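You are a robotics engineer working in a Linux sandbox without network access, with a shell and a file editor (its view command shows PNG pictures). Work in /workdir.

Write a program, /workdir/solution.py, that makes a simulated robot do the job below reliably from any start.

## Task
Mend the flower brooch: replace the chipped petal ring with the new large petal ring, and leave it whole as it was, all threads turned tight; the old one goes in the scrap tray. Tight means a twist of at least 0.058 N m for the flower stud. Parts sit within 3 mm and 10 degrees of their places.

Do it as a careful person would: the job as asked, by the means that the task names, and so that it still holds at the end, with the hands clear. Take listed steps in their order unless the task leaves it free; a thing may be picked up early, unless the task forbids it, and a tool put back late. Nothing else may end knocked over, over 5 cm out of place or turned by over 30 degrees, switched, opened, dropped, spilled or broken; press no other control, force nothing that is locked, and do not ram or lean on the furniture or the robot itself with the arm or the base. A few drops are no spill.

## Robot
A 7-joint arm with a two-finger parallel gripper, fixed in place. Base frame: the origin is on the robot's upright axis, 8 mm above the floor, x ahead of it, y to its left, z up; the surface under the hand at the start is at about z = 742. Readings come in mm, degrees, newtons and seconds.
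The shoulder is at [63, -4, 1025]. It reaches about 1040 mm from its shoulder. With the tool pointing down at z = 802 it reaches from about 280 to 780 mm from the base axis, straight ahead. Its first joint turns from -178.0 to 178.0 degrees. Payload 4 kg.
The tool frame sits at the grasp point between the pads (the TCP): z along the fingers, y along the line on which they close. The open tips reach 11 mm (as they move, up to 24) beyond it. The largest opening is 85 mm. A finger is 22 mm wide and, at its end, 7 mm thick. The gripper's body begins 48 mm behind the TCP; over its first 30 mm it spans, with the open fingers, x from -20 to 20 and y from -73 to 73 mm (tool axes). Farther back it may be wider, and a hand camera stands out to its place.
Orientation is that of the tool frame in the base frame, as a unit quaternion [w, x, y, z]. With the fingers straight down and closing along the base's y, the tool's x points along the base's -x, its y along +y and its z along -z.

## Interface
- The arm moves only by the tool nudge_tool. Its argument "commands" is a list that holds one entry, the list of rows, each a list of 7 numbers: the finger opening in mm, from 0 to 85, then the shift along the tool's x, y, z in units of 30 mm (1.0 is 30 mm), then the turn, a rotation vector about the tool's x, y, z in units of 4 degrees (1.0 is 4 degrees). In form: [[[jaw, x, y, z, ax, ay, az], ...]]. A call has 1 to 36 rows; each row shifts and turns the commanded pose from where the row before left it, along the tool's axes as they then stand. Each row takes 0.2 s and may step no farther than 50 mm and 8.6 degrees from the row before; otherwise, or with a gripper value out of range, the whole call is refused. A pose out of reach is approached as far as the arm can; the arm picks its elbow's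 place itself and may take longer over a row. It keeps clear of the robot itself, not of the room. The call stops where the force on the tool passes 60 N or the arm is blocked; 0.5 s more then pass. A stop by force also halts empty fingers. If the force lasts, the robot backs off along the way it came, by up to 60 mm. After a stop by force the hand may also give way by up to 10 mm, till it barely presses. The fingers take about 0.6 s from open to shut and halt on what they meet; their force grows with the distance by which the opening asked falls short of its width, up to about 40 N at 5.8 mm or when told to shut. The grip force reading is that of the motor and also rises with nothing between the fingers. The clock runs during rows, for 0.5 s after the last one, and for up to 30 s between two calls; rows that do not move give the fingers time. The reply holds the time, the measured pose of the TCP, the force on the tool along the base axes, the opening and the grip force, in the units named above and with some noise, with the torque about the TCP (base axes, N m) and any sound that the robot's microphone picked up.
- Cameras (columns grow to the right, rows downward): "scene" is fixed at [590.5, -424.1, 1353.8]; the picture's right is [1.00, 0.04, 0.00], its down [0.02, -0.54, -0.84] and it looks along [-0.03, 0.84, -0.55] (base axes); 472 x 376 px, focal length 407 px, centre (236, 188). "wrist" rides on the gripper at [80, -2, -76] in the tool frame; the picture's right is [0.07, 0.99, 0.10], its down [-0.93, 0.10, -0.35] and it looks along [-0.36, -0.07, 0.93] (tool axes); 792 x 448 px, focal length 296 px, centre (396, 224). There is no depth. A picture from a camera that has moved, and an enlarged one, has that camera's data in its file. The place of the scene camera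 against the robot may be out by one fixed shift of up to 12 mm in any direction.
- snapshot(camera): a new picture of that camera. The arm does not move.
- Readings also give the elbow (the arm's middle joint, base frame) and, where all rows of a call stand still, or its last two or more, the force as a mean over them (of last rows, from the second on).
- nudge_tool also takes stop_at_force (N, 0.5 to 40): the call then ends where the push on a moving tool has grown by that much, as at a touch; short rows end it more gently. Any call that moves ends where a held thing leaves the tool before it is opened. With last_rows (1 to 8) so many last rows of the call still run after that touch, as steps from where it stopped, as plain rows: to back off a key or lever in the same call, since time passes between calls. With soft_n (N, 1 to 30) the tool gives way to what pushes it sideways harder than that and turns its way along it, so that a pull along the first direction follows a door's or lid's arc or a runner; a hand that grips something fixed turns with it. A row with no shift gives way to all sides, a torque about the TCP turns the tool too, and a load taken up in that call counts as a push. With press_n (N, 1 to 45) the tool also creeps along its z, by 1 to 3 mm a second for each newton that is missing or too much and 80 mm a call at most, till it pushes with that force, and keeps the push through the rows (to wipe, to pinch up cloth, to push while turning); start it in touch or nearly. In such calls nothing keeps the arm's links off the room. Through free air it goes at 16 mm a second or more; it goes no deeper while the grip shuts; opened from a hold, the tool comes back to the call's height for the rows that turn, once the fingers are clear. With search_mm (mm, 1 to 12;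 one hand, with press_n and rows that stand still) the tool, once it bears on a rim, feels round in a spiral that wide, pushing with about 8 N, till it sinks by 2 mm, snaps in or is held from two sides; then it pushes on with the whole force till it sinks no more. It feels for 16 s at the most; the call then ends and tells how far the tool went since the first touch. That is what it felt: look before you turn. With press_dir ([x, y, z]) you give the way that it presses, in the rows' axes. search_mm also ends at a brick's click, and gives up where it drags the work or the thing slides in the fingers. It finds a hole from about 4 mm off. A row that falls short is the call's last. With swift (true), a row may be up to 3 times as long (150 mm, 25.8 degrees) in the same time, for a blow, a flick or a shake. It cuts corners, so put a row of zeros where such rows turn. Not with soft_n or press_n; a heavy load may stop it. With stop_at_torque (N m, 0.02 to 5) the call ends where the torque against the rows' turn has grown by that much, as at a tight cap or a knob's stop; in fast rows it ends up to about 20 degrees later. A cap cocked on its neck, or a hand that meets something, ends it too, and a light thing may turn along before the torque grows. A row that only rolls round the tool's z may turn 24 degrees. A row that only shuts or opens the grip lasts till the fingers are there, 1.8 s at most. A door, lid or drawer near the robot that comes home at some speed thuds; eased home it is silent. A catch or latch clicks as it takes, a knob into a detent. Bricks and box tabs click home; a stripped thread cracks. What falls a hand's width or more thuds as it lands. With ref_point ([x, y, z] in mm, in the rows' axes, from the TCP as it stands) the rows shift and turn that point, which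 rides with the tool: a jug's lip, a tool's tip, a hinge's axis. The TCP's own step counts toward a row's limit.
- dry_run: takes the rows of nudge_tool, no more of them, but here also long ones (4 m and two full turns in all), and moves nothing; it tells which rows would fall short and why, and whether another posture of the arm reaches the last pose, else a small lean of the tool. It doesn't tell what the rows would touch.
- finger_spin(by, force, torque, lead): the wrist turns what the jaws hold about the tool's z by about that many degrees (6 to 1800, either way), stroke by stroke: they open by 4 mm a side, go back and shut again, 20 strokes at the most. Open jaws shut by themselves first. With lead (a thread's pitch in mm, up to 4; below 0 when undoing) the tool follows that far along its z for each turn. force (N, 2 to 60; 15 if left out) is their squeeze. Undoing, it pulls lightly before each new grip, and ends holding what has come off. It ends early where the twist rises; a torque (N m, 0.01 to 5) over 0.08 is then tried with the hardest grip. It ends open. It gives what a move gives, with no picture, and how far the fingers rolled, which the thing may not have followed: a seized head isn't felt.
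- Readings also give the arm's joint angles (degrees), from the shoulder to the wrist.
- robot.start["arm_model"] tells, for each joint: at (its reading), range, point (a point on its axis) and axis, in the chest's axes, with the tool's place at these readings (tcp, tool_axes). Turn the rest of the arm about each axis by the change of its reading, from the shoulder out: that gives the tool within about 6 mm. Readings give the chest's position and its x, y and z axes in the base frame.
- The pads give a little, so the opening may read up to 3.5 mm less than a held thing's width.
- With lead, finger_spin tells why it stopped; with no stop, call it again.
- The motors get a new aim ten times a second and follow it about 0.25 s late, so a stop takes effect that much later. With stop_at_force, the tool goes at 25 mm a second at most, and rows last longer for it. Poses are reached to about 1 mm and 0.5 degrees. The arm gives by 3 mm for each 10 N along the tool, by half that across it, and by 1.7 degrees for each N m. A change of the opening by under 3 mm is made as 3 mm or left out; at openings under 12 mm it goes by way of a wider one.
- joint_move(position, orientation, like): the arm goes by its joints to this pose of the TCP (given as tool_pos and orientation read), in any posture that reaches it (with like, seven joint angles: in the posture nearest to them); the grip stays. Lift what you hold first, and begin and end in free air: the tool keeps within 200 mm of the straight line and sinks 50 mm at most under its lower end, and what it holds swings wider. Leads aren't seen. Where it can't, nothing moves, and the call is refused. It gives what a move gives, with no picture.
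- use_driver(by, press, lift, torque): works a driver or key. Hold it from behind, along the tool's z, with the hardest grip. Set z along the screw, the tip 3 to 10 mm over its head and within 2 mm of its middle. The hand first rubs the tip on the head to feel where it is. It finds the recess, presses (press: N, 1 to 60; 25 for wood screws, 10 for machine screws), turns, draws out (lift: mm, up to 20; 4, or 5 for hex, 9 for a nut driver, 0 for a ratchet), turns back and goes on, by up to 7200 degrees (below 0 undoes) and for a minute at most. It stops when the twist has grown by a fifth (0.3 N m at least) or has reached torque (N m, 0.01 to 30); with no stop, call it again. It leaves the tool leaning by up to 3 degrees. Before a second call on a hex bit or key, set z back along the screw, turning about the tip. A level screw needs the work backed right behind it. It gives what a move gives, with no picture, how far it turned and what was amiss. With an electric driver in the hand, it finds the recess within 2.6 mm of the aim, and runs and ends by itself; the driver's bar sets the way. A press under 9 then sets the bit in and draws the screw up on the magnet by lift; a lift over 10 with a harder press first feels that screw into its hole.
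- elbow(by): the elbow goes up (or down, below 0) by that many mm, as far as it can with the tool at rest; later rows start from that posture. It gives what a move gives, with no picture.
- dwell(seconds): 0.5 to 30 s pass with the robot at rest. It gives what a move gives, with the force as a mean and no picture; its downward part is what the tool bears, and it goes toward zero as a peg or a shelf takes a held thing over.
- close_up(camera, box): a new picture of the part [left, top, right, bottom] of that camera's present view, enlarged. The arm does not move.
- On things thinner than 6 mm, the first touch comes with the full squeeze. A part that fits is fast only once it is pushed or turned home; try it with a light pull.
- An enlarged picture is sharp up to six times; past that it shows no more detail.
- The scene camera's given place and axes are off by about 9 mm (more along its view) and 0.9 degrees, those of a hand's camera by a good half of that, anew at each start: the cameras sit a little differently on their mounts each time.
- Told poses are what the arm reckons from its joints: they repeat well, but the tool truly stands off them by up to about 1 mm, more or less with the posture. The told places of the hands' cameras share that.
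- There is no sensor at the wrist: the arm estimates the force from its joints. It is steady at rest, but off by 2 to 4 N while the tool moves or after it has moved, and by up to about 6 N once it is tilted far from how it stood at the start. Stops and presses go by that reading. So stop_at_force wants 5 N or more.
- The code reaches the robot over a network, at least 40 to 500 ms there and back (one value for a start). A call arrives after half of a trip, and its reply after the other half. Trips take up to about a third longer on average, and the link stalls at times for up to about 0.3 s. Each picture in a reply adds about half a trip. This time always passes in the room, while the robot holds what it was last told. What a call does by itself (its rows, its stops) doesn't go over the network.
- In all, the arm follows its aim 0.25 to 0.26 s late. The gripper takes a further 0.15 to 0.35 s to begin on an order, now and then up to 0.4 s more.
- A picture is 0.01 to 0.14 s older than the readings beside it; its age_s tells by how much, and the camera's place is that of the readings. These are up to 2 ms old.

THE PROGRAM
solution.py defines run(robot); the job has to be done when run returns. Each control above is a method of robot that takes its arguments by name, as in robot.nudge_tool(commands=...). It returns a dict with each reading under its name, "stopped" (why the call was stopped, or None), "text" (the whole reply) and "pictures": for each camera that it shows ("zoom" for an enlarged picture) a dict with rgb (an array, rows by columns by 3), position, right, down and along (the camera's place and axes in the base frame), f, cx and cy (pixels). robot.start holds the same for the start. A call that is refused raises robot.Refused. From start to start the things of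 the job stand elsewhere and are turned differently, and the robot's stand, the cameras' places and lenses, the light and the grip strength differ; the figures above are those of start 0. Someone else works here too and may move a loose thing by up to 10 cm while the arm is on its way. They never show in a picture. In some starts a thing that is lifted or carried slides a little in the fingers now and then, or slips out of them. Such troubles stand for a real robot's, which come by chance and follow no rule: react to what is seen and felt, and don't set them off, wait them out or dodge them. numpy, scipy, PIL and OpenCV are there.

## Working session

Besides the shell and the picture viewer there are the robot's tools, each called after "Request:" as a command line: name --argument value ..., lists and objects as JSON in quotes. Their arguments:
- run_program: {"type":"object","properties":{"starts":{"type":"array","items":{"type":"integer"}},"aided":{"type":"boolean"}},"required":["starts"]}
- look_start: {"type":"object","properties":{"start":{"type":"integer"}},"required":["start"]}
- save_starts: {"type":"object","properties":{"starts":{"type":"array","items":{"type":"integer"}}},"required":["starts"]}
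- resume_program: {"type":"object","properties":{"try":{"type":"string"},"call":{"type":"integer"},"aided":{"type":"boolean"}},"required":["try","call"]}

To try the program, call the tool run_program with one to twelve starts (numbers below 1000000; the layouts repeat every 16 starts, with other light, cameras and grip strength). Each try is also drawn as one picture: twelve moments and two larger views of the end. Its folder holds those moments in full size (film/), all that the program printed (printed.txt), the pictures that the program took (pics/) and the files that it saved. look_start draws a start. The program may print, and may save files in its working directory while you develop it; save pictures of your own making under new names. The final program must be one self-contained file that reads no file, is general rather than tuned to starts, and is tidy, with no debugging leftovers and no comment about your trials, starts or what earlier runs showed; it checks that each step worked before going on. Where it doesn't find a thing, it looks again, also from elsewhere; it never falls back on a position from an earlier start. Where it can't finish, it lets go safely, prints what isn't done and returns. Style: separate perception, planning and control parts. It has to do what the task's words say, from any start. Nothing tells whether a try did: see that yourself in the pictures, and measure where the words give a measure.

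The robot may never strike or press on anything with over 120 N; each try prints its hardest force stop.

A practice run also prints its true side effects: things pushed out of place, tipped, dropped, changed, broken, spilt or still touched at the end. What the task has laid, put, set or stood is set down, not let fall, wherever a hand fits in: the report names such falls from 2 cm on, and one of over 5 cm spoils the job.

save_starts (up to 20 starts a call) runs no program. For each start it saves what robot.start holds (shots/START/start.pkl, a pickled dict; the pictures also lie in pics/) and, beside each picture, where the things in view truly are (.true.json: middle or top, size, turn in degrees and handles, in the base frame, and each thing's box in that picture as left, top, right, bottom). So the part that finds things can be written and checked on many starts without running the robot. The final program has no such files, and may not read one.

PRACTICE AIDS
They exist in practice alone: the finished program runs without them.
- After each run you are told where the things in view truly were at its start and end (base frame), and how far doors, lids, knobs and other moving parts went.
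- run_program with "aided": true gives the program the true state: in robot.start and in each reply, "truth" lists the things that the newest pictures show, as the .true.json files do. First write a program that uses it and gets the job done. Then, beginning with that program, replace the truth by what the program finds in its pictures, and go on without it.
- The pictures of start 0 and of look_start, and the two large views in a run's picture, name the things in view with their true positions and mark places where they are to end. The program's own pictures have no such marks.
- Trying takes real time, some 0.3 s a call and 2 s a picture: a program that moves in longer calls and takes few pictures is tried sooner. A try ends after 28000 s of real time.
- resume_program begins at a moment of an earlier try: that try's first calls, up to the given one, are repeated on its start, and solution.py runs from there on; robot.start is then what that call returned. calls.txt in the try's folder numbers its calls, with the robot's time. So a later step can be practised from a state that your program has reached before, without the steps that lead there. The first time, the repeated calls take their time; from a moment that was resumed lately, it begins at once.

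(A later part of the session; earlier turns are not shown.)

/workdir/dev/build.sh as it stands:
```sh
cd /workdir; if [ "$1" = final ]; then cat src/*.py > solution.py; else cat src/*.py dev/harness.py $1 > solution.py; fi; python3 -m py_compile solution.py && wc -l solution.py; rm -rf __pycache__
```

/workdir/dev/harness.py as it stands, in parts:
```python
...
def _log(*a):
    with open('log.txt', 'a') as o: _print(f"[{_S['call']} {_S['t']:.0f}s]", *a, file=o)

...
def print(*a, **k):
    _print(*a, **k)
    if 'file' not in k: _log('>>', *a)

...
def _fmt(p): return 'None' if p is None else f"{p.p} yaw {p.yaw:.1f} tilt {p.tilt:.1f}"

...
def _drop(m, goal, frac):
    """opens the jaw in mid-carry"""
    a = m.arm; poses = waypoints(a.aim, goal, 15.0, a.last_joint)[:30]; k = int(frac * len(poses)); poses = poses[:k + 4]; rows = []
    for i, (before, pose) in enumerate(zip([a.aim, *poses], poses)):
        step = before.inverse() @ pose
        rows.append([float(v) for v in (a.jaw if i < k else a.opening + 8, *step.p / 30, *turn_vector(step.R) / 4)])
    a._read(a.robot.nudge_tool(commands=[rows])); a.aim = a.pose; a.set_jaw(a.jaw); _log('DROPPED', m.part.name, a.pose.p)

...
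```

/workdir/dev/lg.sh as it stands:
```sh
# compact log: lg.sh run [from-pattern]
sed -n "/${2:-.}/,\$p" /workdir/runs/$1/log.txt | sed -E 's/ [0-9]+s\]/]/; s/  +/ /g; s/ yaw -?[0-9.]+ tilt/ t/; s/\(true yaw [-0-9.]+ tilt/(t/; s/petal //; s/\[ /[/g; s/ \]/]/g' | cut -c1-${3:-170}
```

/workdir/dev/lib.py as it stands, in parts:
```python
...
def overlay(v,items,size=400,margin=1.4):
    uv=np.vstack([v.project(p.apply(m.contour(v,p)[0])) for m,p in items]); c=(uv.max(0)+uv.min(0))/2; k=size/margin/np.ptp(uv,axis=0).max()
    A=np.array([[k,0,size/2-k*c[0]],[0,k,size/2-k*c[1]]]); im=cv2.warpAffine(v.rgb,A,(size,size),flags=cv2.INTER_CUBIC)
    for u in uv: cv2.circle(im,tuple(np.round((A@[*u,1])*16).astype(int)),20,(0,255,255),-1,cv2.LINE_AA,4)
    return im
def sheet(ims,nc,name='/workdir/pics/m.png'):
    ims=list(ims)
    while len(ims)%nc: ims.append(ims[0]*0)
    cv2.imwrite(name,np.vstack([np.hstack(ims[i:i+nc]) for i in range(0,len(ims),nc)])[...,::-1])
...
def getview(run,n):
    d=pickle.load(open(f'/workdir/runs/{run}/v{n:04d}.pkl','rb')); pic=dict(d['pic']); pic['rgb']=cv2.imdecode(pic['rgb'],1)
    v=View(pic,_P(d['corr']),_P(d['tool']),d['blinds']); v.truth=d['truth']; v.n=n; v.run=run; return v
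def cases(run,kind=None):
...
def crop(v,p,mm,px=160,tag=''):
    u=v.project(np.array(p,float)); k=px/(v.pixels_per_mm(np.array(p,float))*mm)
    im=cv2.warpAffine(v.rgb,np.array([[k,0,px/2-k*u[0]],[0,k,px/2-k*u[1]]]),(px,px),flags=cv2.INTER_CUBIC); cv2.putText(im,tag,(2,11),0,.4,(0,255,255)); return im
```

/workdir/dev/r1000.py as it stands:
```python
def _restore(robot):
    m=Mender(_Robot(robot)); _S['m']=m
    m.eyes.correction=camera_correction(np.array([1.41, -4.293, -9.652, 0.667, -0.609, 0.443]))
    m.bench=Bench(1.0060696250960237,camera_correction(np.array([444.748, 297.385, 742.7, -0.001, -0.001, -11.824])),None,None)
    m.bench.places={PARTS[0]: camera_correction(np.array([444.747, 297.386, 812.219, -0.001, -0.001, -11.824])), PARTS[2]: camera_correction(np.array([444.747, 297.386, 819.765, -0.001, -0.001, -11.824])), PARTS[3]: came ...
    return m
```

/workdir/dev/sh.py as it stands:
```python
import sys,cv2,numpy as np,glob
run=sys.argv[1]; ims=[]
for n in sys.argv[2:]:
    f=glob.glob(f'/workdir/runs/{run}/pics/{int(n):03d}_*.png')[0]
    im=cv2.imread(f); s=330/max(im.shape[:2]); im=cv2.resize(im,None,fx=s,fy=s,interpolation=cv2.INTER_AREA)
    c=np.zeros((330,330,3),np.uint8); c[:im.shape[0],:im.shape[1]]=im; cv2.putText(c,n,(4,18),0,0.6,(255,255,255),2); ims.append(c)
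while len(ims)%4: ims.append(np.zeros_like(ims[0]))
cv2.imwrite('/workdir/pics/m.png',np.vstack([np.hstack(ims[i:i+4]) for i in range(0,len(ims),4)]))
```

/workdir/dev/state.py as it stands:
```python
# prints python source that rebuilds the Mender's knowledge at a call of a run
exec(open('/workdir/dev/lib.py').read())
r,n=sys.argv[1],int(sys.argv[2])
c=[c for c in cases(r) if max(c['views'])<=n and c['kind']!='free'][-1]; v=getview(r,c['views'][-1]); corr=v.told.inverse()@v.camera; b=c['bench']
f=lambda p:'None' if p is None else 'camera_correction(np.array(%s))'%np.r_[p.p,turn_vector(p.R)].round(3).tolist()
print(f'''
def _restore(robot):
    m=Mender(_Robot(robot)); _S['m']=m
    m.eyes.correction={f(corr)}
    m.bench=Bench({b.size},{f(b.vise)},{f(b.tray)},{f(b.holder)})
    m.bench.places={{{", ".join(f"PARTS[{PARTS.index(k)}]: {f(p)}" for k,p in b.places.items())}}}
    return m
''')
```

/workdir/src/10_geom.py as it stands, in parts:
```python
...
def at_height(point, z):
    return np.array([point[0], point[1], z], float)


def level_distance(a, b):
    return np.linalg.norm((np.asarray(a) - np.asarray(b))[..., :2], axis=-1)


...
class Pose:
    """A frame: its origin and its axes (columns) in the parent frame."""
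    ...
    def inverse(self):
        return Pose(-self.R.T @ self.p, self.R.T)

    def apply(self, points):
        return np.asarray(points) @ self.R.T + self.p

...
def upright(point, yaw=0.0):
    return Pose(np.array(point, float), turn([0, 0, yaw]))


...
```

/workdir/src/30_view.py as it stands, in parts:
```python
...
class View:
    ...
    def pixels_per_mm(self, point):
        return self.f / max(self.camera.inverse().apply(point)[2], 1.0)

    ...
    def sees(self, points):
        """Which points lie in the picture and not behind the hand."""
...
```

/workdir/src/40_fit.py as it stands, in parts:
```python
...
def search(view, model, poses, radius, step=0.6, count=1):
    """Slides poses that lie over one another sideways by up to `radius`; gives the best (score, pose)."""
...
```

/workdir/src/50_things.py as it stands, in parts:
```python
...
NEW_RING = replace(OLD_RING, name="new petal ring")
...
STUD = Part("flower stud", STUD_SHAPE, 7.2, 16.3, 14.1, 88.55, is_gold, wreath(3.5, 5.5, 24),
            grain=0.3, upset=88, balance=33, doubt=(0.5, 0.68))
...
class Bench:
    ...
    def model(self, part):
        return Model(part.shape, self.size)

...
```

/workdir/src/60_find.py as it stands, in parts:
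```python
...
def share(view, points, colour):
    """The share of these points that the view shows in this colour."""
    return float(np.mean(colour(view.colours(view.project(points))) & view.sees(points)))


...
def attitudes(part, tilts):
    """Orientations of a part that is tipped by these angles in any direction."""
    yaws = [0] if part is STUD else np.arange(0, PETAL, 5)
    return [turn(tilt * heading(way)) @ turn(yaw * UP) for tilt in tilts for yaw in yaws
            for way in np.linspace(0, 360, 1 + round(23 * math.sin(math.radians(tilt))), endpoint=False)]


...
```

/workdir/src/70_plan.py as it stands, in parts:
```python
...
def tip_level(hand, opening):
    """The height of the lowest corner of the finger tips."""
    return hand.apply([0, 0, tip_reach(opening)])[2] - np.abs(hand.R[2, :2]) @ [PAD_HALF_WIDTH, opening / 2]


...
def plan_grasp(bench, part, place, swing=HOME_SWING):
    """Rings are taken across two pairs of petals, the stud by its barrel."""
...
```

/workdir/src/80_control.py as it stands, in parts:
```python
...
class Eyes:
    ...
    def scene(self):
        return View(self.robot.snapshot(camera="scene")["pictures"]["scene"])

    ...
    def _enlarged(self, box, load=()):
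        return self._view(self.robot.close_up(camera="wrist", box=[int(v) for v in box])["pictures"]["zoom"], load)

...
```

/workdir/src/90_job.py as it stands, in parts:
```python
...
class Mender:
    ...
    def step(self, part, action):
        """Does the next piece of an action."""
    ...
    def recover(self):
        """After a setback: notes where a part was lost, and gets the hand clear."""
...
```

View /workdir/runs/040_start1013/film.png

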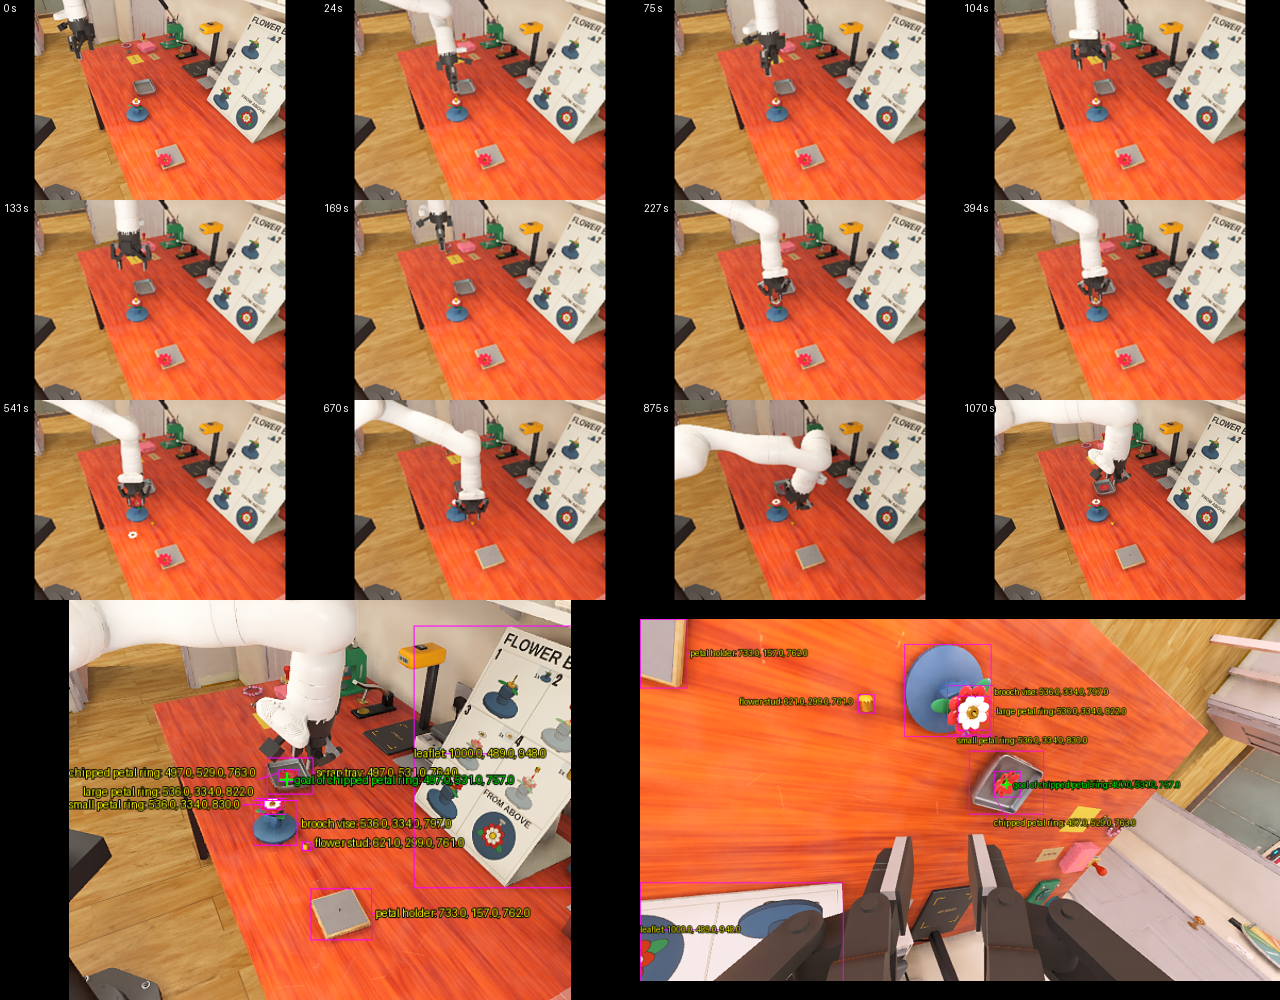

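```bash
cd /workdir && cat dev/r1000.py; sed -n '255,292p' runs/040_start1013/calls.txt | tr '\n' ';'; echo; sed -n '1,135p' runs/040_start1013/calls.txt | sed 's/ s / /; s/nudge_tool/n/; s/close_up/c/; s/snapshot/S/' | tr '\n' ';'; cat runs/040_start1013/pics/009_zoom.json; python3 dev/sh.py 040_start1013 $(ls runs/040_start1013/pics | grep zoom.png | cut -c1-3 | awk '($1>135 && $1<150) || ($1>258 && $1<300)' | head -8)
```

```text
def _restore(robot):
    m=Mender(_Robot(robot)); _S['m']=m
    m.eyes.correction=camera_correction(np.array([1.41, -4.293, -9.652, 0.667, -0.609, 0.443]))
    m.bench=Bench(1.0060696250960237,camera_correction(np.array([444.748, 297.385, 742.7, -0.001, -0.001, -11.824])),None,None)
    m.bench.places={PARTS[0]: camera_correction(np.array([444.747, 297.386, 812.219, -0.001, -0.001, -11.824])), PARTS[2]: camera_correction(np.array([444.747, 297.386, 819.765, -0.001, -0.001, -11.824])), PARTS[3]: camera_correction(np.array([444.747, 297.386, 831.787, -0.001, -0.001, -11.824]))}
    return m

255 657.6 s nudge_tool;256 659.2 s nudge_tool;257 659.3 s close_up;258 660.6 s nudge_tool;259 662.0 s nudge_tool;260 662.1 s close_up;261 668.6 s nudge_tool;262 670.0 s nudge_tool;263 670.1 s close_up;264 672.7 s nudge_tool;265 676.7 s nudge_tool;266 678.3 s nudge_tool;267 679.3 s nudge_tool;268 680.3 s nudge_tool;269 681.3 s nudge_tool;270 682.3 s nudge_tool;271 683.3 s nudge_tool;272 685.8 s nudge_tool;273 687.1 s nudge_tool;274 689.7 s dwell;275 691.7 s nudge_tool;276 695.3 s nudge_tool;277 695.4 s close_up;278 702.2 s nudge_tool;279 703.6 s nudge_tool;280 703.7 s close_up;281 706.3 s nudge_tool;282 710.3 s nudge_tool;283 711.9 s nudge_tool;284 712.9 s nudge_tool;285 713.9 s nudge_tool;286 714.9 s nudge_tool;287 717.5 s nudge_tool;288 719.0 s nudge_tool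;289 721.6 s dwell;290 723.6 s nudge_tool;291 727.0 s nudge_tool;292 727.1 s close_up;
1 1.1 dwell;2 1.2 S;3 2.3 n;4 2.4 S;5 9.6 joint_move;6 9.7 S;7 11.3 n;8 11.4 c;9 16.3 n;10 16.4 c;11 19.3 n;12 19.4 c;13 24.5 n;14 24.6 c;15 29.3 n;16 29.4 c;17 33.5 n;18 33.6 c;19 37.7 n;20 37.8 c;21 39.9 n;22 40.0 c;23 41.9 n;24 49.5 n;25 49.5 S;26 58.4 n;27 58.5 S;28 75.4 n;29 75.5 c;30 77.6 c;31 79.7 c;32 81.7 c;33 83.8 c;34 86.0 c;35 88.1 c;36 97.8 n;37 97.9 c;38 100.0 c;39 102.1 c;40 104.2 c;41 106.1 c;42 108.2 c;43 110.2 c;44 115.4 n;45 115.5 c;46 117.5 c;47 119.5 c;48 121.5 c;49 123.5 c;50 125.5 c;51 127.6 c;52 132.7 n;53 132.8 c;54 134.9 c;55 136.8 c;56 138.8 c;57 140.9 c;58 142.9 c;59 144.9 c;60 149.4 n;61 149.6 c;62 151.6 c;63 153.6 c;64 155.6 c;65 157.7 c;66 159.8 c;67 161.8 c;68 168.9 n;69 169.1 c;70 170.7 c;71 172.3 c;72 173.9 c;73 175.5 c;74 177.0 c;75 178.6 c;76 183.8 n;77 183.9 c;78 185.6 c;79 187.2 c;80 188.8 c;81 190.4 c;82 191.9 c;83 193.4 c;84 202.9 n;85 203.9 n;86 204.0 c;87 206.0 n;88 206.1 c;89 206.7 S;90 208.3 n;91 209.7 n;92 209.8 c;93 211.9 n;94 214.9 n;95 215.0 c;96 217.0 n;97 218.0 n;98 218.1 c;99 219.4 n;100 220.8 n;101 221.8 n;102 222.8 n;103 223.8 n;104 224.8 n;105 227.1 n;106 289.1 finger_spin;107 290.7 n;108 291.7 n;109 299.5 n;110 300.7 n;111 300.8 c;112 302.8 n;113 302.9 c;114 304.6 n;115 305.6 n;116 306.6 n;117 307.6 n;118 308.6 n;119 310.8 n;120 373.2 finger_spin;121 374.8 n;122 382.6 n;123 383.8 n;124 383.9 c;125 386.0 n;126 386.1 c;127 387.8 n;128 388.8 n;129 389.8 n;130 390.8 n;131 391.8 n;132 394.0 n;133 453.8 finger_spin;134 454.8 n;135 457.8 n;{"position": [582.3, 374.7, 1079.3], "right": [0.5826, -0.8105, 0.0617], "down": [-0.7522, -0.5087, 0.4187], "along": [-0.3079, -0.2904, -0.906], "f": 1392.3, "cx": 486.5, "cy": 512.6, "age_s": 0.043}
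```

View /workdir/pics/m.png

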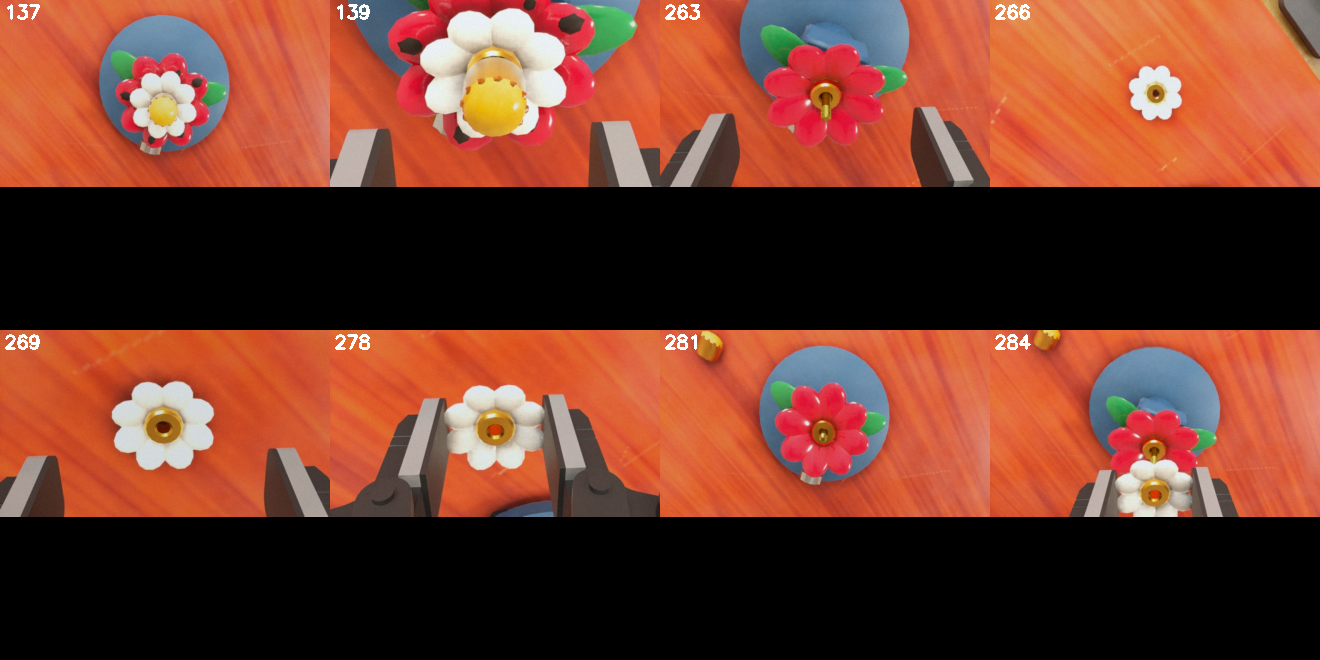

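```bash
cd /workdir && sh dev/build.sh
```

```text
1798 solution.py
```

Request:
run_program --starts '[1013,1005]' --aided true

```text
start 1013: the program ran to its end; ended at 932 s after 352 calls; force stops 0; side effects: none; picture: runs/041_start1013/film.png
truly, at the start (base frame, mm): brooch vise middle [536.0, 334.0, 797.0], turned -7.0 degrees; large petal ring middle [721.0, 127.0, 769.0], turned -86.0 degrees; small petal ring middle [536.0, 334.0, 830.0], turned -7.0 degrees; flower stud middle [536.0, 334.0, 841.0], turned -7.0 degrees; chipped petal ring middle [536.0, 334.0, 822.0], turned -7.0 degrees; brooch scrap top [497.0, 531.0, 757.0], turned -55.0 degrees; scrap tray middle [497.0, 531.0, 764.0], turned -55.0 degrees
truly, at the end (base frame, mm): brooch vise middle [536.0, 334.0, 797.0], turned -7.0 degrees; large petal ring middle [536.0, 334.0, 822.0], turned -7.0 degrees; small petal ring middle [536.0, 334.0, 830.0], turned -7.0 degrees; flower stud middle [536.0, 334.0, 841.0], turned 58.0 degrees; chipped petal ring middle [501.0, 531.0, 763.0], turned 67.0 degrees; brooch scrap top [497.0, 531.0, 757.0], turned -55.0 degrees; scrap tray middle [497.0, 531.0, 764.0], turned -55.0 degrees; petal holder middle [733.0, 157.0, 762.0], turned -53.0 degrees
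truly, parts that move: label printer power button slides from 0 (shut) to 2 (open) mm: -0 at the start, -0 to -0 on the way, -0 at the end; code scanner power button slides from 0 (shut) to 2 (open) mm: -0 at the start, -0 to -0 on the way, -0 at the end; seal embosser handle turns from 0 (shut) to 18 (open) degrees: -0 at the start, -0 to -0 on the way, -0 at the end; label printer lid turns from 0 (shut) to 100 (open) degrees: -0 at the start, -0 to -0 on the way, -0 at the end
The brooch is mended and the chipped ring is in the scrap tray.

start 1005: the program ran to its end; ended at 1018 s after 316 calls; force stops 0; side effects: none; picture: runs/041_start1005/film.png
truly, at the start (base frame, mm): brooch vise middle [612.0, 333.0, 798.0], turned -18.0 degrees; large petal ring middle [676.0, 132.0, 769.0], turned -8.0 degrees; small petal ring middle [612.0, 333.0, 831.0], turned -18.0 degrees; flower stud middle [612.0, 333.0, 844.0], turned -18.0 degrees; chipped petal ring middle [612.0, 333.0, 824.0], turned -18.0 degrees; brooch scrap top [437.0, 470.0, 757.0], turned -26.0 degrees; scrap tray middle [437.0, 470.0, 764.0], turned -26.0 degrees
truly, at the end (base frame, mm): brooch vise middle [612.0, 333.0, 798.0], turned -18.0 degrees; large petal ring middle [612.0, 334.0, 824.0], turned 71.0 degrees; small petal ring middle [612.0, 333.0, 831.0], turned -19.0 degrees; flower stud middle [612.0, 333.0, 844.0], turned -77.0 degrees; chipped petal ring middle [438.0, 470.0, 763.0], turned 98.0 degrees; brooch scrap top [437.0, 470.0, 757.0], turned -26.0 degrees; petal holder middle [703.0, 181.0, 762.0], turned -74.0 degrees; scrap tray middle [437.0, 470.0, 764.0], turned -26.0 degrees; label printer print button middle [843.0, 562.0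, 841.0], slid to -0.0 (shut 0.0, open 2.0); leaflet middle [960.0, 406.0, 948.0], turned -52.0 degrees; label printer power button middle [801.0, 616.0, 841.0], slid to -0.0 (shut 0.0, open 2.0); label printer middle [837.0, 600.0, 796.0], turned -52.0 degrees; label printer lid middle [881.0, 634.0, 851.0], turned to -0.0 degrees (shut 0.0, open 100.0)
truly, parts that move: label printer power button slides from 0 (shut) to 2 (open) mm: -0 at the start, -0 to -0 on the way, -0 at the end; label printer lid turns from 0 (shut) to 100 (open) degrees: -0 at the start, -0 to -0 on the way, -0 at the end; code scanner power button slides from 0 (shut) to 2 (open) mm: -0 at the start, -0 to -0 on the way, -0 at the end; label printer print button slides from 0 (shut) to 2 (open) mm: -0 at the start, -0 to -0 on the way, -0 at the end; seal embosser handle turns from 0 (shut) to 18 (open) degrees: -0 at the start, -0 to -0 on the way, -0 at the end
The brooch is mended and the chipped ring is in the scrap tray.
```

```bash
cd /workdir && sh dev/lg.sh 041_start1013 . 150 | head -40; echo ...; sh dev/lg.sh 041_start1005 . 150 | head -16
```

```text
[2] FIND_BROOCH
[22] cal [1.6 5.4 1.1] size 0.995 [535.5 334.9 753.3] t 0.0 ERR [-0.5 0.9 -0.4] yaw -0.0 (t 0)
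[25] box scrap tray 25 [499.3 530.9 753.3] t 0.0 ERR [2.3 -0.1 -10.7] yaw -0.0 (t 0)
[27] spot new 25 380.0 [] TRUE [721.0, 127.0, 769.0] t 0
[27] spot new 27 380.0 [] TRUE [721.0, 127.0, 769.0] t 0
[27] HUNT new ring [535.5 334.9 753.3]
[78] spot new 78 220 ['0.68 [721.1 128.3 769.6] 0'] TRUE [721.0, 127.0, 769.0] t 0
[83] meas new [78] [720.4 128.6 771.9] t 0.8 [0.77] ERR [-0.6 1.6 2.9] yaw -0.1 (t 0)
[86] meas new [78, 86] [721.4 128.2 769.8] t 0.2 [0.75, 0.83] ERR [0.4 1.2 0.8] yaw 0.0 (t 0)
[88] meas new [86, 88] [721.6 128.4 768.6] t 1.0 [0.83, 0.83] ERR [0.6 1.4 -0.4] yaw 0.1 (t 0)
[89] box holder 89 [732.6 156.3 753.3] t 0.0 ERR [-0.4 -0.7 -8.7] yaw 0.2 (t 0)
[92] meas new [88, 92] [721.7 128.2 769.1] t 0.2 [0.83, 0.84] ERR [0.7 1.2 0.1] yaw 0.0 (t 0)
[95] onpost [95] [0. -0. -1.4] [0.82] ERR [-0.4 0.9 -1.] yaw -0.1 (true t 0)
[98] onpost [95, 98] [0.2 -0.1 -0.2] [0.81, 0.67] ERR [-0.3 0.8 0.3] yaw -0.1 (true t 0)
[98] UNSCREW
[106] spin {'by': -1800, 'lead': -0.7, 'force': 25} -820.0 5 None 22.0 []
[110] onpost [110] [0.1 -0. -0.] [0.82] ERR [-0.5 1.2 -1.5] yaw -14.0 (true t 0)
[113] onpost [110, 113] [0.1 -0.2 1.5] [0.82, 0.69] ERR [-0.4 1. -0.] yaw -14.0 (true t 0)
[113] UNSCREW
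[121] spin {'by': -1800, 'lead': -0.7, 'force': 25} -820.0 5 None 21.6 []
[125] onpost [125] [0. 0. 1.2] [0.82] ERR [-0.5 1.2 -1.3] yaw 18.0 (true t 0)
[127] onpost [125, 127] [0.2 -0.1 2.3] [0.82, 0.68] ERR [-0.3 1.1 -0.3] yaw 18.0 (true t 0)
[127] UNSCREW
[134] spin {'by': -1800, 'lead': -0.7, 'force': 25} -820.0 5 it has come off its thread and is still held 14.0 []
[134] TAKE_UP flower stud
[137] meas flower [137] [535.8 335.8 883.5] t 0.0 [0.64] HELD [0.3 -0.1 19.4] tilt 0.4 w 14.0 ERR [-0.2 0.8 -0.5] yaw 17.0 (t 0)
[137] SET_DOWN [637.5 261.2 753.3]
[141] meas flower [141] [637. 262. 792.4] t 0.4 [0.68] HELD [0.3 0.2 19.8] tilt 0.4 w 14.0 ERR [-0. 1. -0.6] yaw 17.3 (t 1)
[143] feel 0.0 -> 1.1 calls 1 F [1.7, 0.1, 0.9]
[144] feel 6 -> -0.6 calls 1 F [0.7, -0.8, 0.2]
[147] meas flower [147] [637.8 261.7 761.4] t 0.5 [0.85] ERR [-0.2 0.7 -0.6] yaw 17.1 (t 0)
[150] meas small [150] [535.7 334.9 830.1] t 0.2 [0.9] ERR [-0.3 0.9 0.1] yaw 0.2 (t 0)
[153] meas small [150, 153] [535.6 334.9 830.] t 0.2 [0.9, 0.89] ERR [-0.4 0.9 -0.] yaw 0.2 (t 0)
[158] TAKE_UP small ring
[161] meas small [161] [535.4 334.7 860.7] t 1.0 [0.86] HELD [-0.3 0.1 21.9] tilt 1.0 w 33.8 ERR [-0.6 0.7 -1.3] yaw 0.2 (t 0)
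[161] SET_DOWN [573.7 217.1 753.3]
[165] meas small [165] [573.2 217.5 786.6] t 0.3 [0.86] HELD [-0.4 0.2 21.7] tilt 1.2 w 33.8 ERR [0.2 1.5 -1.4] yaw -0.4 (t 1)
[168] feel 6 -> -0.6 calls 1 F [2.6, -0.8, 0.8]
[171] meas small [171] [573.8 216.9 757.] t 0.1 [0.94] ERR [-0.2 0.9 0.] yaw -0.4 (t 0)
[174] meas chipped [174] [535.4 334.9 821.7] t 0.3 [0.81] ERR [-0.6 0.9 -0.3] yaw 0.0 (t 0)
...
[2] FIND_BROOCH
[22] cal [-0.4 2.6 5.1] size 1.018 [611.7 333.1 753.5] t 0.0 ERR [-0.3 0.1 -0.2] yaw -0.2 (t 0)
[25] box scrap tray 25 None TRUE [437.0, 470.0, 764.0] t 0
[27] box scrap tray 27 [438.5 471.1 753.5] t 0.0 ERR [1.5 1.1 -10.5] yaw -0.7 (t 0)
[27] spot new 25 380.0 ['0.53 [676.4 130.7 769.8] 0'] TRUE [676.0, 132.0, 769.0] t 8
[27] spot new 27 380.0 [] TRUE [676.0, 132.0, 769.0] t 8
[29] onpost [29] [-0.1 -0. 0.1] [0.85] ERR [-0.2 0.3 -0.3] yaw -0.3 (true t 0)
[31] onpost [29, 31] [-0.2 0. -0.4] [0.85, 0.69] ERR [-0.4 0.4 -0.8] yaw -0.3 (true t 0)
[31] UNSCREW
[38] spin {'by': -1800, 'lead': -0.7, 'force': 25} -980.0 6 None 22.4 []
[42] onpost [42] [-0.1 -0. 1.3] [0.82] ERR [-0.3 0.1 -0.1] yaw 14.7 (true t 0)
[44] onpost [42, 44] [-0.1 -0. 2.] [0.8, 0.69] ERR [-0.3 0.1 0.6] yaw 14.7 (true t 0)
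[44] UNSCREW
[52] spin {'by': -1800, 'lead': -0.7, 'force': 25} -810.0 5 None 22.0 []
[56] onpost [56] [-0. 0. 3.2] [0.81] ERR [-0.3 -0. -0.2] yaw 17.6 (true t 0)
[58] onpost [56, 58] [-0.1 0. 3.5] [0.81, 0.68] ERR [-0.3 -0. 0.1] yaw 17.6 (true t 0)
```

```bash
cd /workdir && cat > dev/t29.py <<'E'
exec(open('/workdir/dev/lib.py').read())
ims=[]; run='041_start1013'
for c in cases(run,'spot'):
    v=getview(run,c['views'][0]); t=np.array(c['truth']['large petal ring']['centre']); b=c['bench']
    if c['part'] is not NEW_RING or v.n>85 or not v.sees(t): continue
    m=b.model(NEW_RING)
    sc,pose=search(v,m,[Pose(t,R) for R in attitudes(NEW_RING,(0,))],10,1.0)[0]
    near,radius=c['near'],c['radius']
    poses=[Pose(at_height(near,b.desk+5.3+dz),R) for dz in (0,11) for R in attitudes(NEW_RING,(0,180))]
    hits=search(v,m,poses,radius,1.0,6)
    print(v.n,'px %.1f dist %.0f local %.2f share %.2f'%(v.pixels_per_mm(t),level_distance(near,t),sc,share(v,pose.apply(NEW_RING.skin),is_red)),[('%.2f'%s,int(level_distance(p.p,t))) for s,p in hits[:3]])
    ims.append(crop(v,t,130,150,str(v.n)))
sheet(ims,6)
E
python3 dev/t29.py; python3 dev/state.py 041_start1013 300 > dev/r1013.py; cat dev/r1013.py
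```

```text
25 px 0.9 dist 279 local 0.19 share 0.58 [('0.52', 264), ('0.34', 276), ('0.27', 248)]
33 px 2.2 dist 262 local 0.26 share 0.54 [('0.15', 42), ('0.13', 95), ('0.10', 59)]
78 px 2.3 dist 35 local 0.63 share 1.00 [('0.68', 1), ('0.19', 53), ('0.18', 17)]

def _restore(robot):
    m=Mender(_Robot(robot)); _S['m']=m
    m.eyes.correction=camera_correction(np.array([1.553, 5.38, 1.075, 0.253, 0.368, 0.159]))
    m.bench=Bench(0.995251545552112,camera_correction(np.array([535.284, 335.112, 753.324, 0.026, 0.005, -6.962])),camera_correction(np.array([498.513, 530.892, 753.331, 0.0, 0.0, 125.033])),camera_correction(np.array([732.535, 156.375, 753.33, -0.001, 0.001, 37.212])))
    m.bench.places={PARTS[0]: camera_correction(np.array([500.636, 531.417, 762.368, 0.208, 0.276, 66.999])), PARTS[1]: camera_correction(np.array([535.728, 335.578, 821.7, 0.119, 0.034, 83.358])), PARTS[2]: camera_correction(np.array([535.694, 335.428, 829.13, 0.241, 0.168, -6.982])), PARTS[3]: camera_correction(np.array([535.38, 334.744, 844.862, 0.138, 0.086, -107.018]))}
    return m
```

View /workdir/pics/m.png

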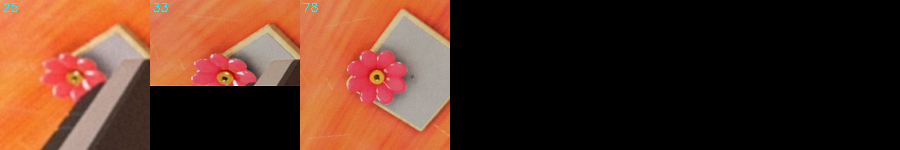

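```bash
cd /workdir && cat >> dev/r1013.py <<'E'

def run(robot):
    m=_restore(robot); b=m.bench; b.places[STUD]=upright([621,299,761]); b.thread='loose'
    for k in range(2):
        try:
            m.step(STUD,'mount'); _log('OK',m.part)
            if m.part: break
        except Setback as s:
            h=plan_grasp(b,STUD,b.places[STUD]); _log('SETBACK',s,'plan',_fmt(h),'tip',tip_level(h,27),'desk',b.desk,'at',_fmt(m.arm.pose),m.arm.opening); m.recover()
E
sh dev/build.sh dev/r1013.py
```

```text
1815 solution.py
```

Request:
resume_program --try "040_start1013" --call 258 --aided true

```text
start 1013: the program crashed; ended at 702 s after 20 calls; force stops 0; side effects: none; picture: runs/042_start1013/film.png
truly, at the start (base frame, mm): brooch vise middle [536.0, 334.0, 797.0], turned -7.0 degrees; large petal ring middle [721.0, 127.0, 769.0], turned -86.0 degrees; small petal ring middle [536.0, 334.0, 830.0], turned -7.0 degrees; flower stud middle [536.0, 334.0, 841.0], turned -7.0 degrees; chipped petal ring middle [536.0, 334.0, 822.0], turned -7.0 degrees; brooch scrap top [497.0, 531.0, 757.0], turned -55.0 degrees; scrap tray middle [497.0, 531.0, 764.0], turned -55.0 degrees
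truly, at the end (base frame, mm): brooch vise middle [536.0, 334.0, 797.0], turned -7.0 degrees; large petal ring middle [536.0, 334.0, 822.0], turned -52.0 degrees; small petal ring middle [536.0, 334.0, 830.0], turned -7.0 degrees; flower stud middle [622.0, 300.0, 761.0], turned -17.0 degrees; chipped petal ring middle [497.0, 529.0, 763.0], turned 137.0 degrees; brooch scrap top [497.0, 531.0, 757.0], turned -55.0 degrees; petal holder middle [733.0, 157.0, 762.0], turned -53.0 degrees; scrap tray middle [497.0, 531.0, 764.0], turned -55.0 degrees; leaflet middle [1000.0, 489.0, 948.0], turned -47.0 degrees; label printer power button middle [825.0, 685.0, 841.0], slid to -0.0 (shut 0.0, open 2.0)
truly, parts that move: label printer power button slides from 0 (shut) to 2 (open) mm: -0 at the start, -0 to -0 on the way, -0 at the end; code scanner power button slides from 0 (shut) to 2 (open) mm: -0 at the start, -0 to -0 on the way, -0 at the end; seal embosser handle turns from 0 (shut) to 18 (open) degrees: -0 at the start, -0 to -0 on the way, -0 at the end; label printer lid turns from 0 (shut) to 100 (open) degrees: -0 at the start, -0 to -0 on the way, -0 at the end
Traceback (most recent call last):
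  File "solution.py", line 1812, in run
    m.step(STUD,'mount'); _log('OK',m.part)
    ~~~~~~^^^^^^^^^^^^^^
  File "solution.py", line 1585, in step
    self.take_up(part)
    ~~~~~~~~~~~~^^^^^^
  File "solution.py", line 1733, in g
    r = f(self, *a, **k)
  File "solution.py", line 1486, in take_up
    self.check_hold()
    ~~~~~~~~~~~~~~~^^
  File "solution.py", line 1463, in check_hold
    raise Setback(f"the {self.part.name} is not in the fingers")
<run_path>.Setback: the flower stud is not in the fingers

During handling of the above exception, another exception occurred:

Traceback (most recent call last):
  File "solution.py", line 1815, in run
    h=plan_grasp(b,STUD,b.places[STUD]); _log('SETBACK',s,'plan',_fmt(h),'tip',tip_level(h,27),'desk',b.desk,'at',_fmt(m.arm.pose),m.arm.opening); m.recover()
                        ~~~~~~~~^^^^^^
KeyError: Part(name='flower stud', shape=[<<run_path>.Lathe object at 0x7f66e238cec0>, <<run_path>.Rim object at 0x7f66e1d41b80>, <<run_path>.Rim object at 0x7f66e1d41c70>, <<run_path>.Rim object at 0x7f66e1d69e10>, <<run_path>.Rim object at 0x7f66e1d699b0>], radius=7.2, height=16.3, width=14.1, seat=88.55, colour=<function is_gold at 0x7f66e1d914e0>, skin=array([[ 3.5,  0. ,  5.5],
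       [ 3.4,  0.9,  5.5],
       [ 3. ,  1.7,  5.5],
       [ 2.5,  2.5,  5.5],
       [ 1.8,  3. ,  5.5],
       [ 0.9,  3.4,  5.5],
       [ 0. ,  3.5,  5.5],
       [-0.9,  3.4,  5.5],
       [-1.7,  3. ,  5.5],
       [-2.5,  2.5,  5.5],
       [-3. ,  1.7,  5.5],
       [-3.4,  0.9,  5.5],
       [-3.5,  0. ,  5.5],
       [-3.4, -0.9,  5.5],
       [-3. , -1.8,  5.5],
       [-2.5, -2.5,  5.5],
       [-1.8, -3. ,  5.5],
       [-0.9, -3.4,  5.5],
       [-0. , -3.5,  5.5],
       [ 0.9, -3.4,  5.5],
       [ 1.8, -3. ,  5.5],
       [ 2.5, -2.5,  5.5],
       [ 3. , -1.8,  5.5],
       [ 3.4, -0.9,  5.5]]), pinch=(), grain=0.3, upset=88, balance=33, doubt=(0.5, 0.68))
```

```bash
cd /workdir && r=$(ls -t runs | head -1); echo $r; sh dev/lg.sh $r . 190 | head -40; grep nudge runs/$r/trace.txt | head -14 | cut -c1-330
```

```text
042_start1013
[4] meas flower [4] [621.9 300.7 762.7] t 26.1 [0.66] ERR [0.9 1.7 1.7] yaw 15.9 (t 87)
[7] meas flower [4, 7] [621.4 300.2 760.4] t 87.0 [0.64, 0.73] ERR [0.4 1.2 -0.6] yaw -0.8 (t 87)
[17] feel 0 -> 2.9 calls 2 F [1.0, 0.7, 0.4]
[17] TAKE_UP flower stud
3 nudge_tool {'commands': (4, 46.8)} [663.4, [618.0, 349.0, 893.5], [1.1, 0.2, 0.9], [0.0, 0.0, 0.12], 46.8, 0.1, [39.1, 56.6, 21.6, 44.8, -18.1, 81.1, -110.7], None] []
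5 nudge_tool {'commands': (4, 37.03304679228478)} [669.9, [622.0, 301.3, 893.9], [2.0, 2.8, -0.4], [-0.32, 0.23, -0.04], 36.7, 0.0, [35.1, 52.8, 18.2, 52.5, -14.8, 76.6, -90.3], None] []
6 nudge_tool {'commands': (4, 37.03304679228478)} [671.3, [622.2, 301.3, 810.3], [1.8, 1.1, -0.2], [0.05, 0.06, 0.1], 36.7, 0.1, [35.3, 57.5, 17.3, 58.5, -15.9, 66.1, -89.2], None] []
8 nudge_tool {'commands': (6, 27.03304679228478)} [682.1, [622.1, 301.1, 893.7], [2.1, -0.1, 0.8], [0.07, 0.23, 0.08], 26.6, 0.0, [35.1, 52.7, 18.1, 52.6, -14.7, 76.6, -90.4], None] []
9 nudge_tool {'commands': (15, 27.03304679228478)} [685.7, [632.9, 283.6, 893.8], [1.6, 0.9, -0.8], [-0.05, 0.16, 0.01], 26.6, 0.0, [20.4, 64.8, 16.1, 30.5, -33.9, 99.4, -129.5], None] []
10 nudge_tool {'commands': (5, 27.03304679228478)} [687.3, [633.3, 284.5, 802.8], [1.1, 0.0, -0.4], [0.14, 0.04, -0.06], 26.6, 0.1, [21.0, 69.2, 15.6, 37.8, -33.8, 88.9, -124.8], None] []
11 nudge_tool {'commands': (2, 27.03304679228478)} [688.3, [632.2, 285.1, 800.7], [1.4, -0.3, 0.1], [0.17, 0.09, -0.01], 26.6, 0.0, [21.2, 69.0, 15.5, 38.4, -33.8, 88.4, -124.6], None] []
12 nudge_tool {'commands': (2, 27.03304679228478)} [689.3, [631.8, 286.0, 798.7], [1.7, 0.3, 0.1], [0.13, 0.11, -0.01], 26.6, 0.1, [21.3, 69.2, 15.5, 38.5, -33.9, 88.2, -124.6], None] []
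13 nudge_tool {'commands': (2, 27.03304679228478)} [690.3, [631.2, 287.0, 795.8], [1.3, -0.8, -0.5], [0.23, 0.04, -0.08], 26.6, 0.2, [21.4, 69.3, 15.5, 38.8, -33.9, 87.8, -124.5], None] []
14 nudge_tool {'commands': (2, 27.03304679228478)} [691.3, [631.3, 286.8, 795.8], [1.3, -0.8, -0.4], [0.23, 0.04, -0.07], 26.6, 0.1, [21.4, 69.3, 15.5, 38.8, -33.9, 87.8, -124.5], None] []
15 nudge_tool {'commands': (2, 27.03304679228478)} [692.3, [631.5, 285.5, 795.9], [1.3, -0.1, -1.4], [0.17, 0.14, -0.06], 26.6, 0.0, [21.3, 69.3, 15.5, 38.8, -33.9, 87.8, -124.4], None] []
16 nudge_tool {'commands': (9, 27.03304679228478), 'stop_at_force': 5} [695.0, [627.3, 289.1, 783.9], [0.9, 1.1, 0.3], [-0.1, 0.24, 0.05], 26.6, 0.3, [21.9, 69.4, 15.4, 40.8, -33.9, 85.8, -123.9], "stopped in row 9: the force on the tool changed by as much as was asked; the commanded pose now lies on the row's line, as far along
17 nudge_tool {'commands': (2, 27.03304679228478), 'stop_at_force': 5} [696.3, [627.6, 289.0, 783.9], [1.0, 0.7, 0.4], [-0.03, 0.28, 0.0], 26.6, 0.1, [21.8, 69.5, 15.4, 40.7, -33.9, 85.8, -124.0], "stopped in row 2: the force on the tool changed by as much as was asked; the commanded pose now lies on the row's line, as far along
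18 nudge_tool {'commands': (2, 0.0)} [697.9, [629.6, 288.3, 788.8], [2.1, -1.6, 6.1], [0.04, 0.26, 0.04], 0.0, 26.6, [21.7, 69.2, 15.4, 40.4, -33.9, 86.1, -124.0], None] []
```

```bash
cd /workdir && cat > dev/t30.py <<'E'
exec(open('/workdir/dev/lib.py').read())
run='042_start1013'; ims=[]
for c in cases(run,'measure'):
    b=c['bench']; p=c['result']; v=getview(run,c['views'][-1]); b.places[STUD]=p
    h=plan_grasp(b,STUD,p); print('stud',p.p,'axis',p.R[:,2],'hand',h.p,'x',h.R[:,0],'y',h.R[:,1],'z',h.R[:,2],'tip',tip_level(h,27),'in tool',(h.inverse()@p).p)
    ims.append(overlay(v,[(b.model(STUD),p)],400,3))
print(c['truth']['flower stud'])
sheet(ims,2)
E
python3 dev/t30.py; sed -n '16,20p' runs/042_start1013/trace.txt | cut -c200-700; ls runs/042_start1013/film
```

```text
stud [621.86 300.66 762.67] axis [0.24 0.37 0.9 ] hand [624.44 306.78 781.88] x [ 0.82  0.52 -0.24] y [ 0.56 -0.81  0.18] z [-0.1  -0.28 -0.95] tip 753.9686239421 in tool [-0.69  0.   20.31]
stud [621.42 300.24 760.36] axis [-0.4  -0.91  0.05] hand [626.34 290.62 780.97] x [-0.46 -0.88 -0.11] y [-0.84  0.39  0.38] z [-0.29  0.27 -0.92] tip 752.6386618544469 in tool [-3.94  0.   22.93]
{'name': 'flower stud', 'centre': [621.0, 299.0, 761.0], 'size': [14.0, 14.0, 16.0], 'yaw': -16.0, 'tilt': 87, 'foot_top_z': [751.0, 770.0]}
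topped in row 9: the force on the tool changed by as much as was asked; the commanded pose now lies on the row's line, as far along as the tool got"] []
topped in row 2: the force on the tool changed by as much as was asked; the commanded pose now lies on the row's line, as far along as the tool got"] []



00_0s.png
01_24s.png
02_58s.png
03_88s.png
04_117s.png
05_141s.png
06_179s.png
07_215s.png
08_373s.png
09_488s.png
10_603s.png
11_702s.png
```

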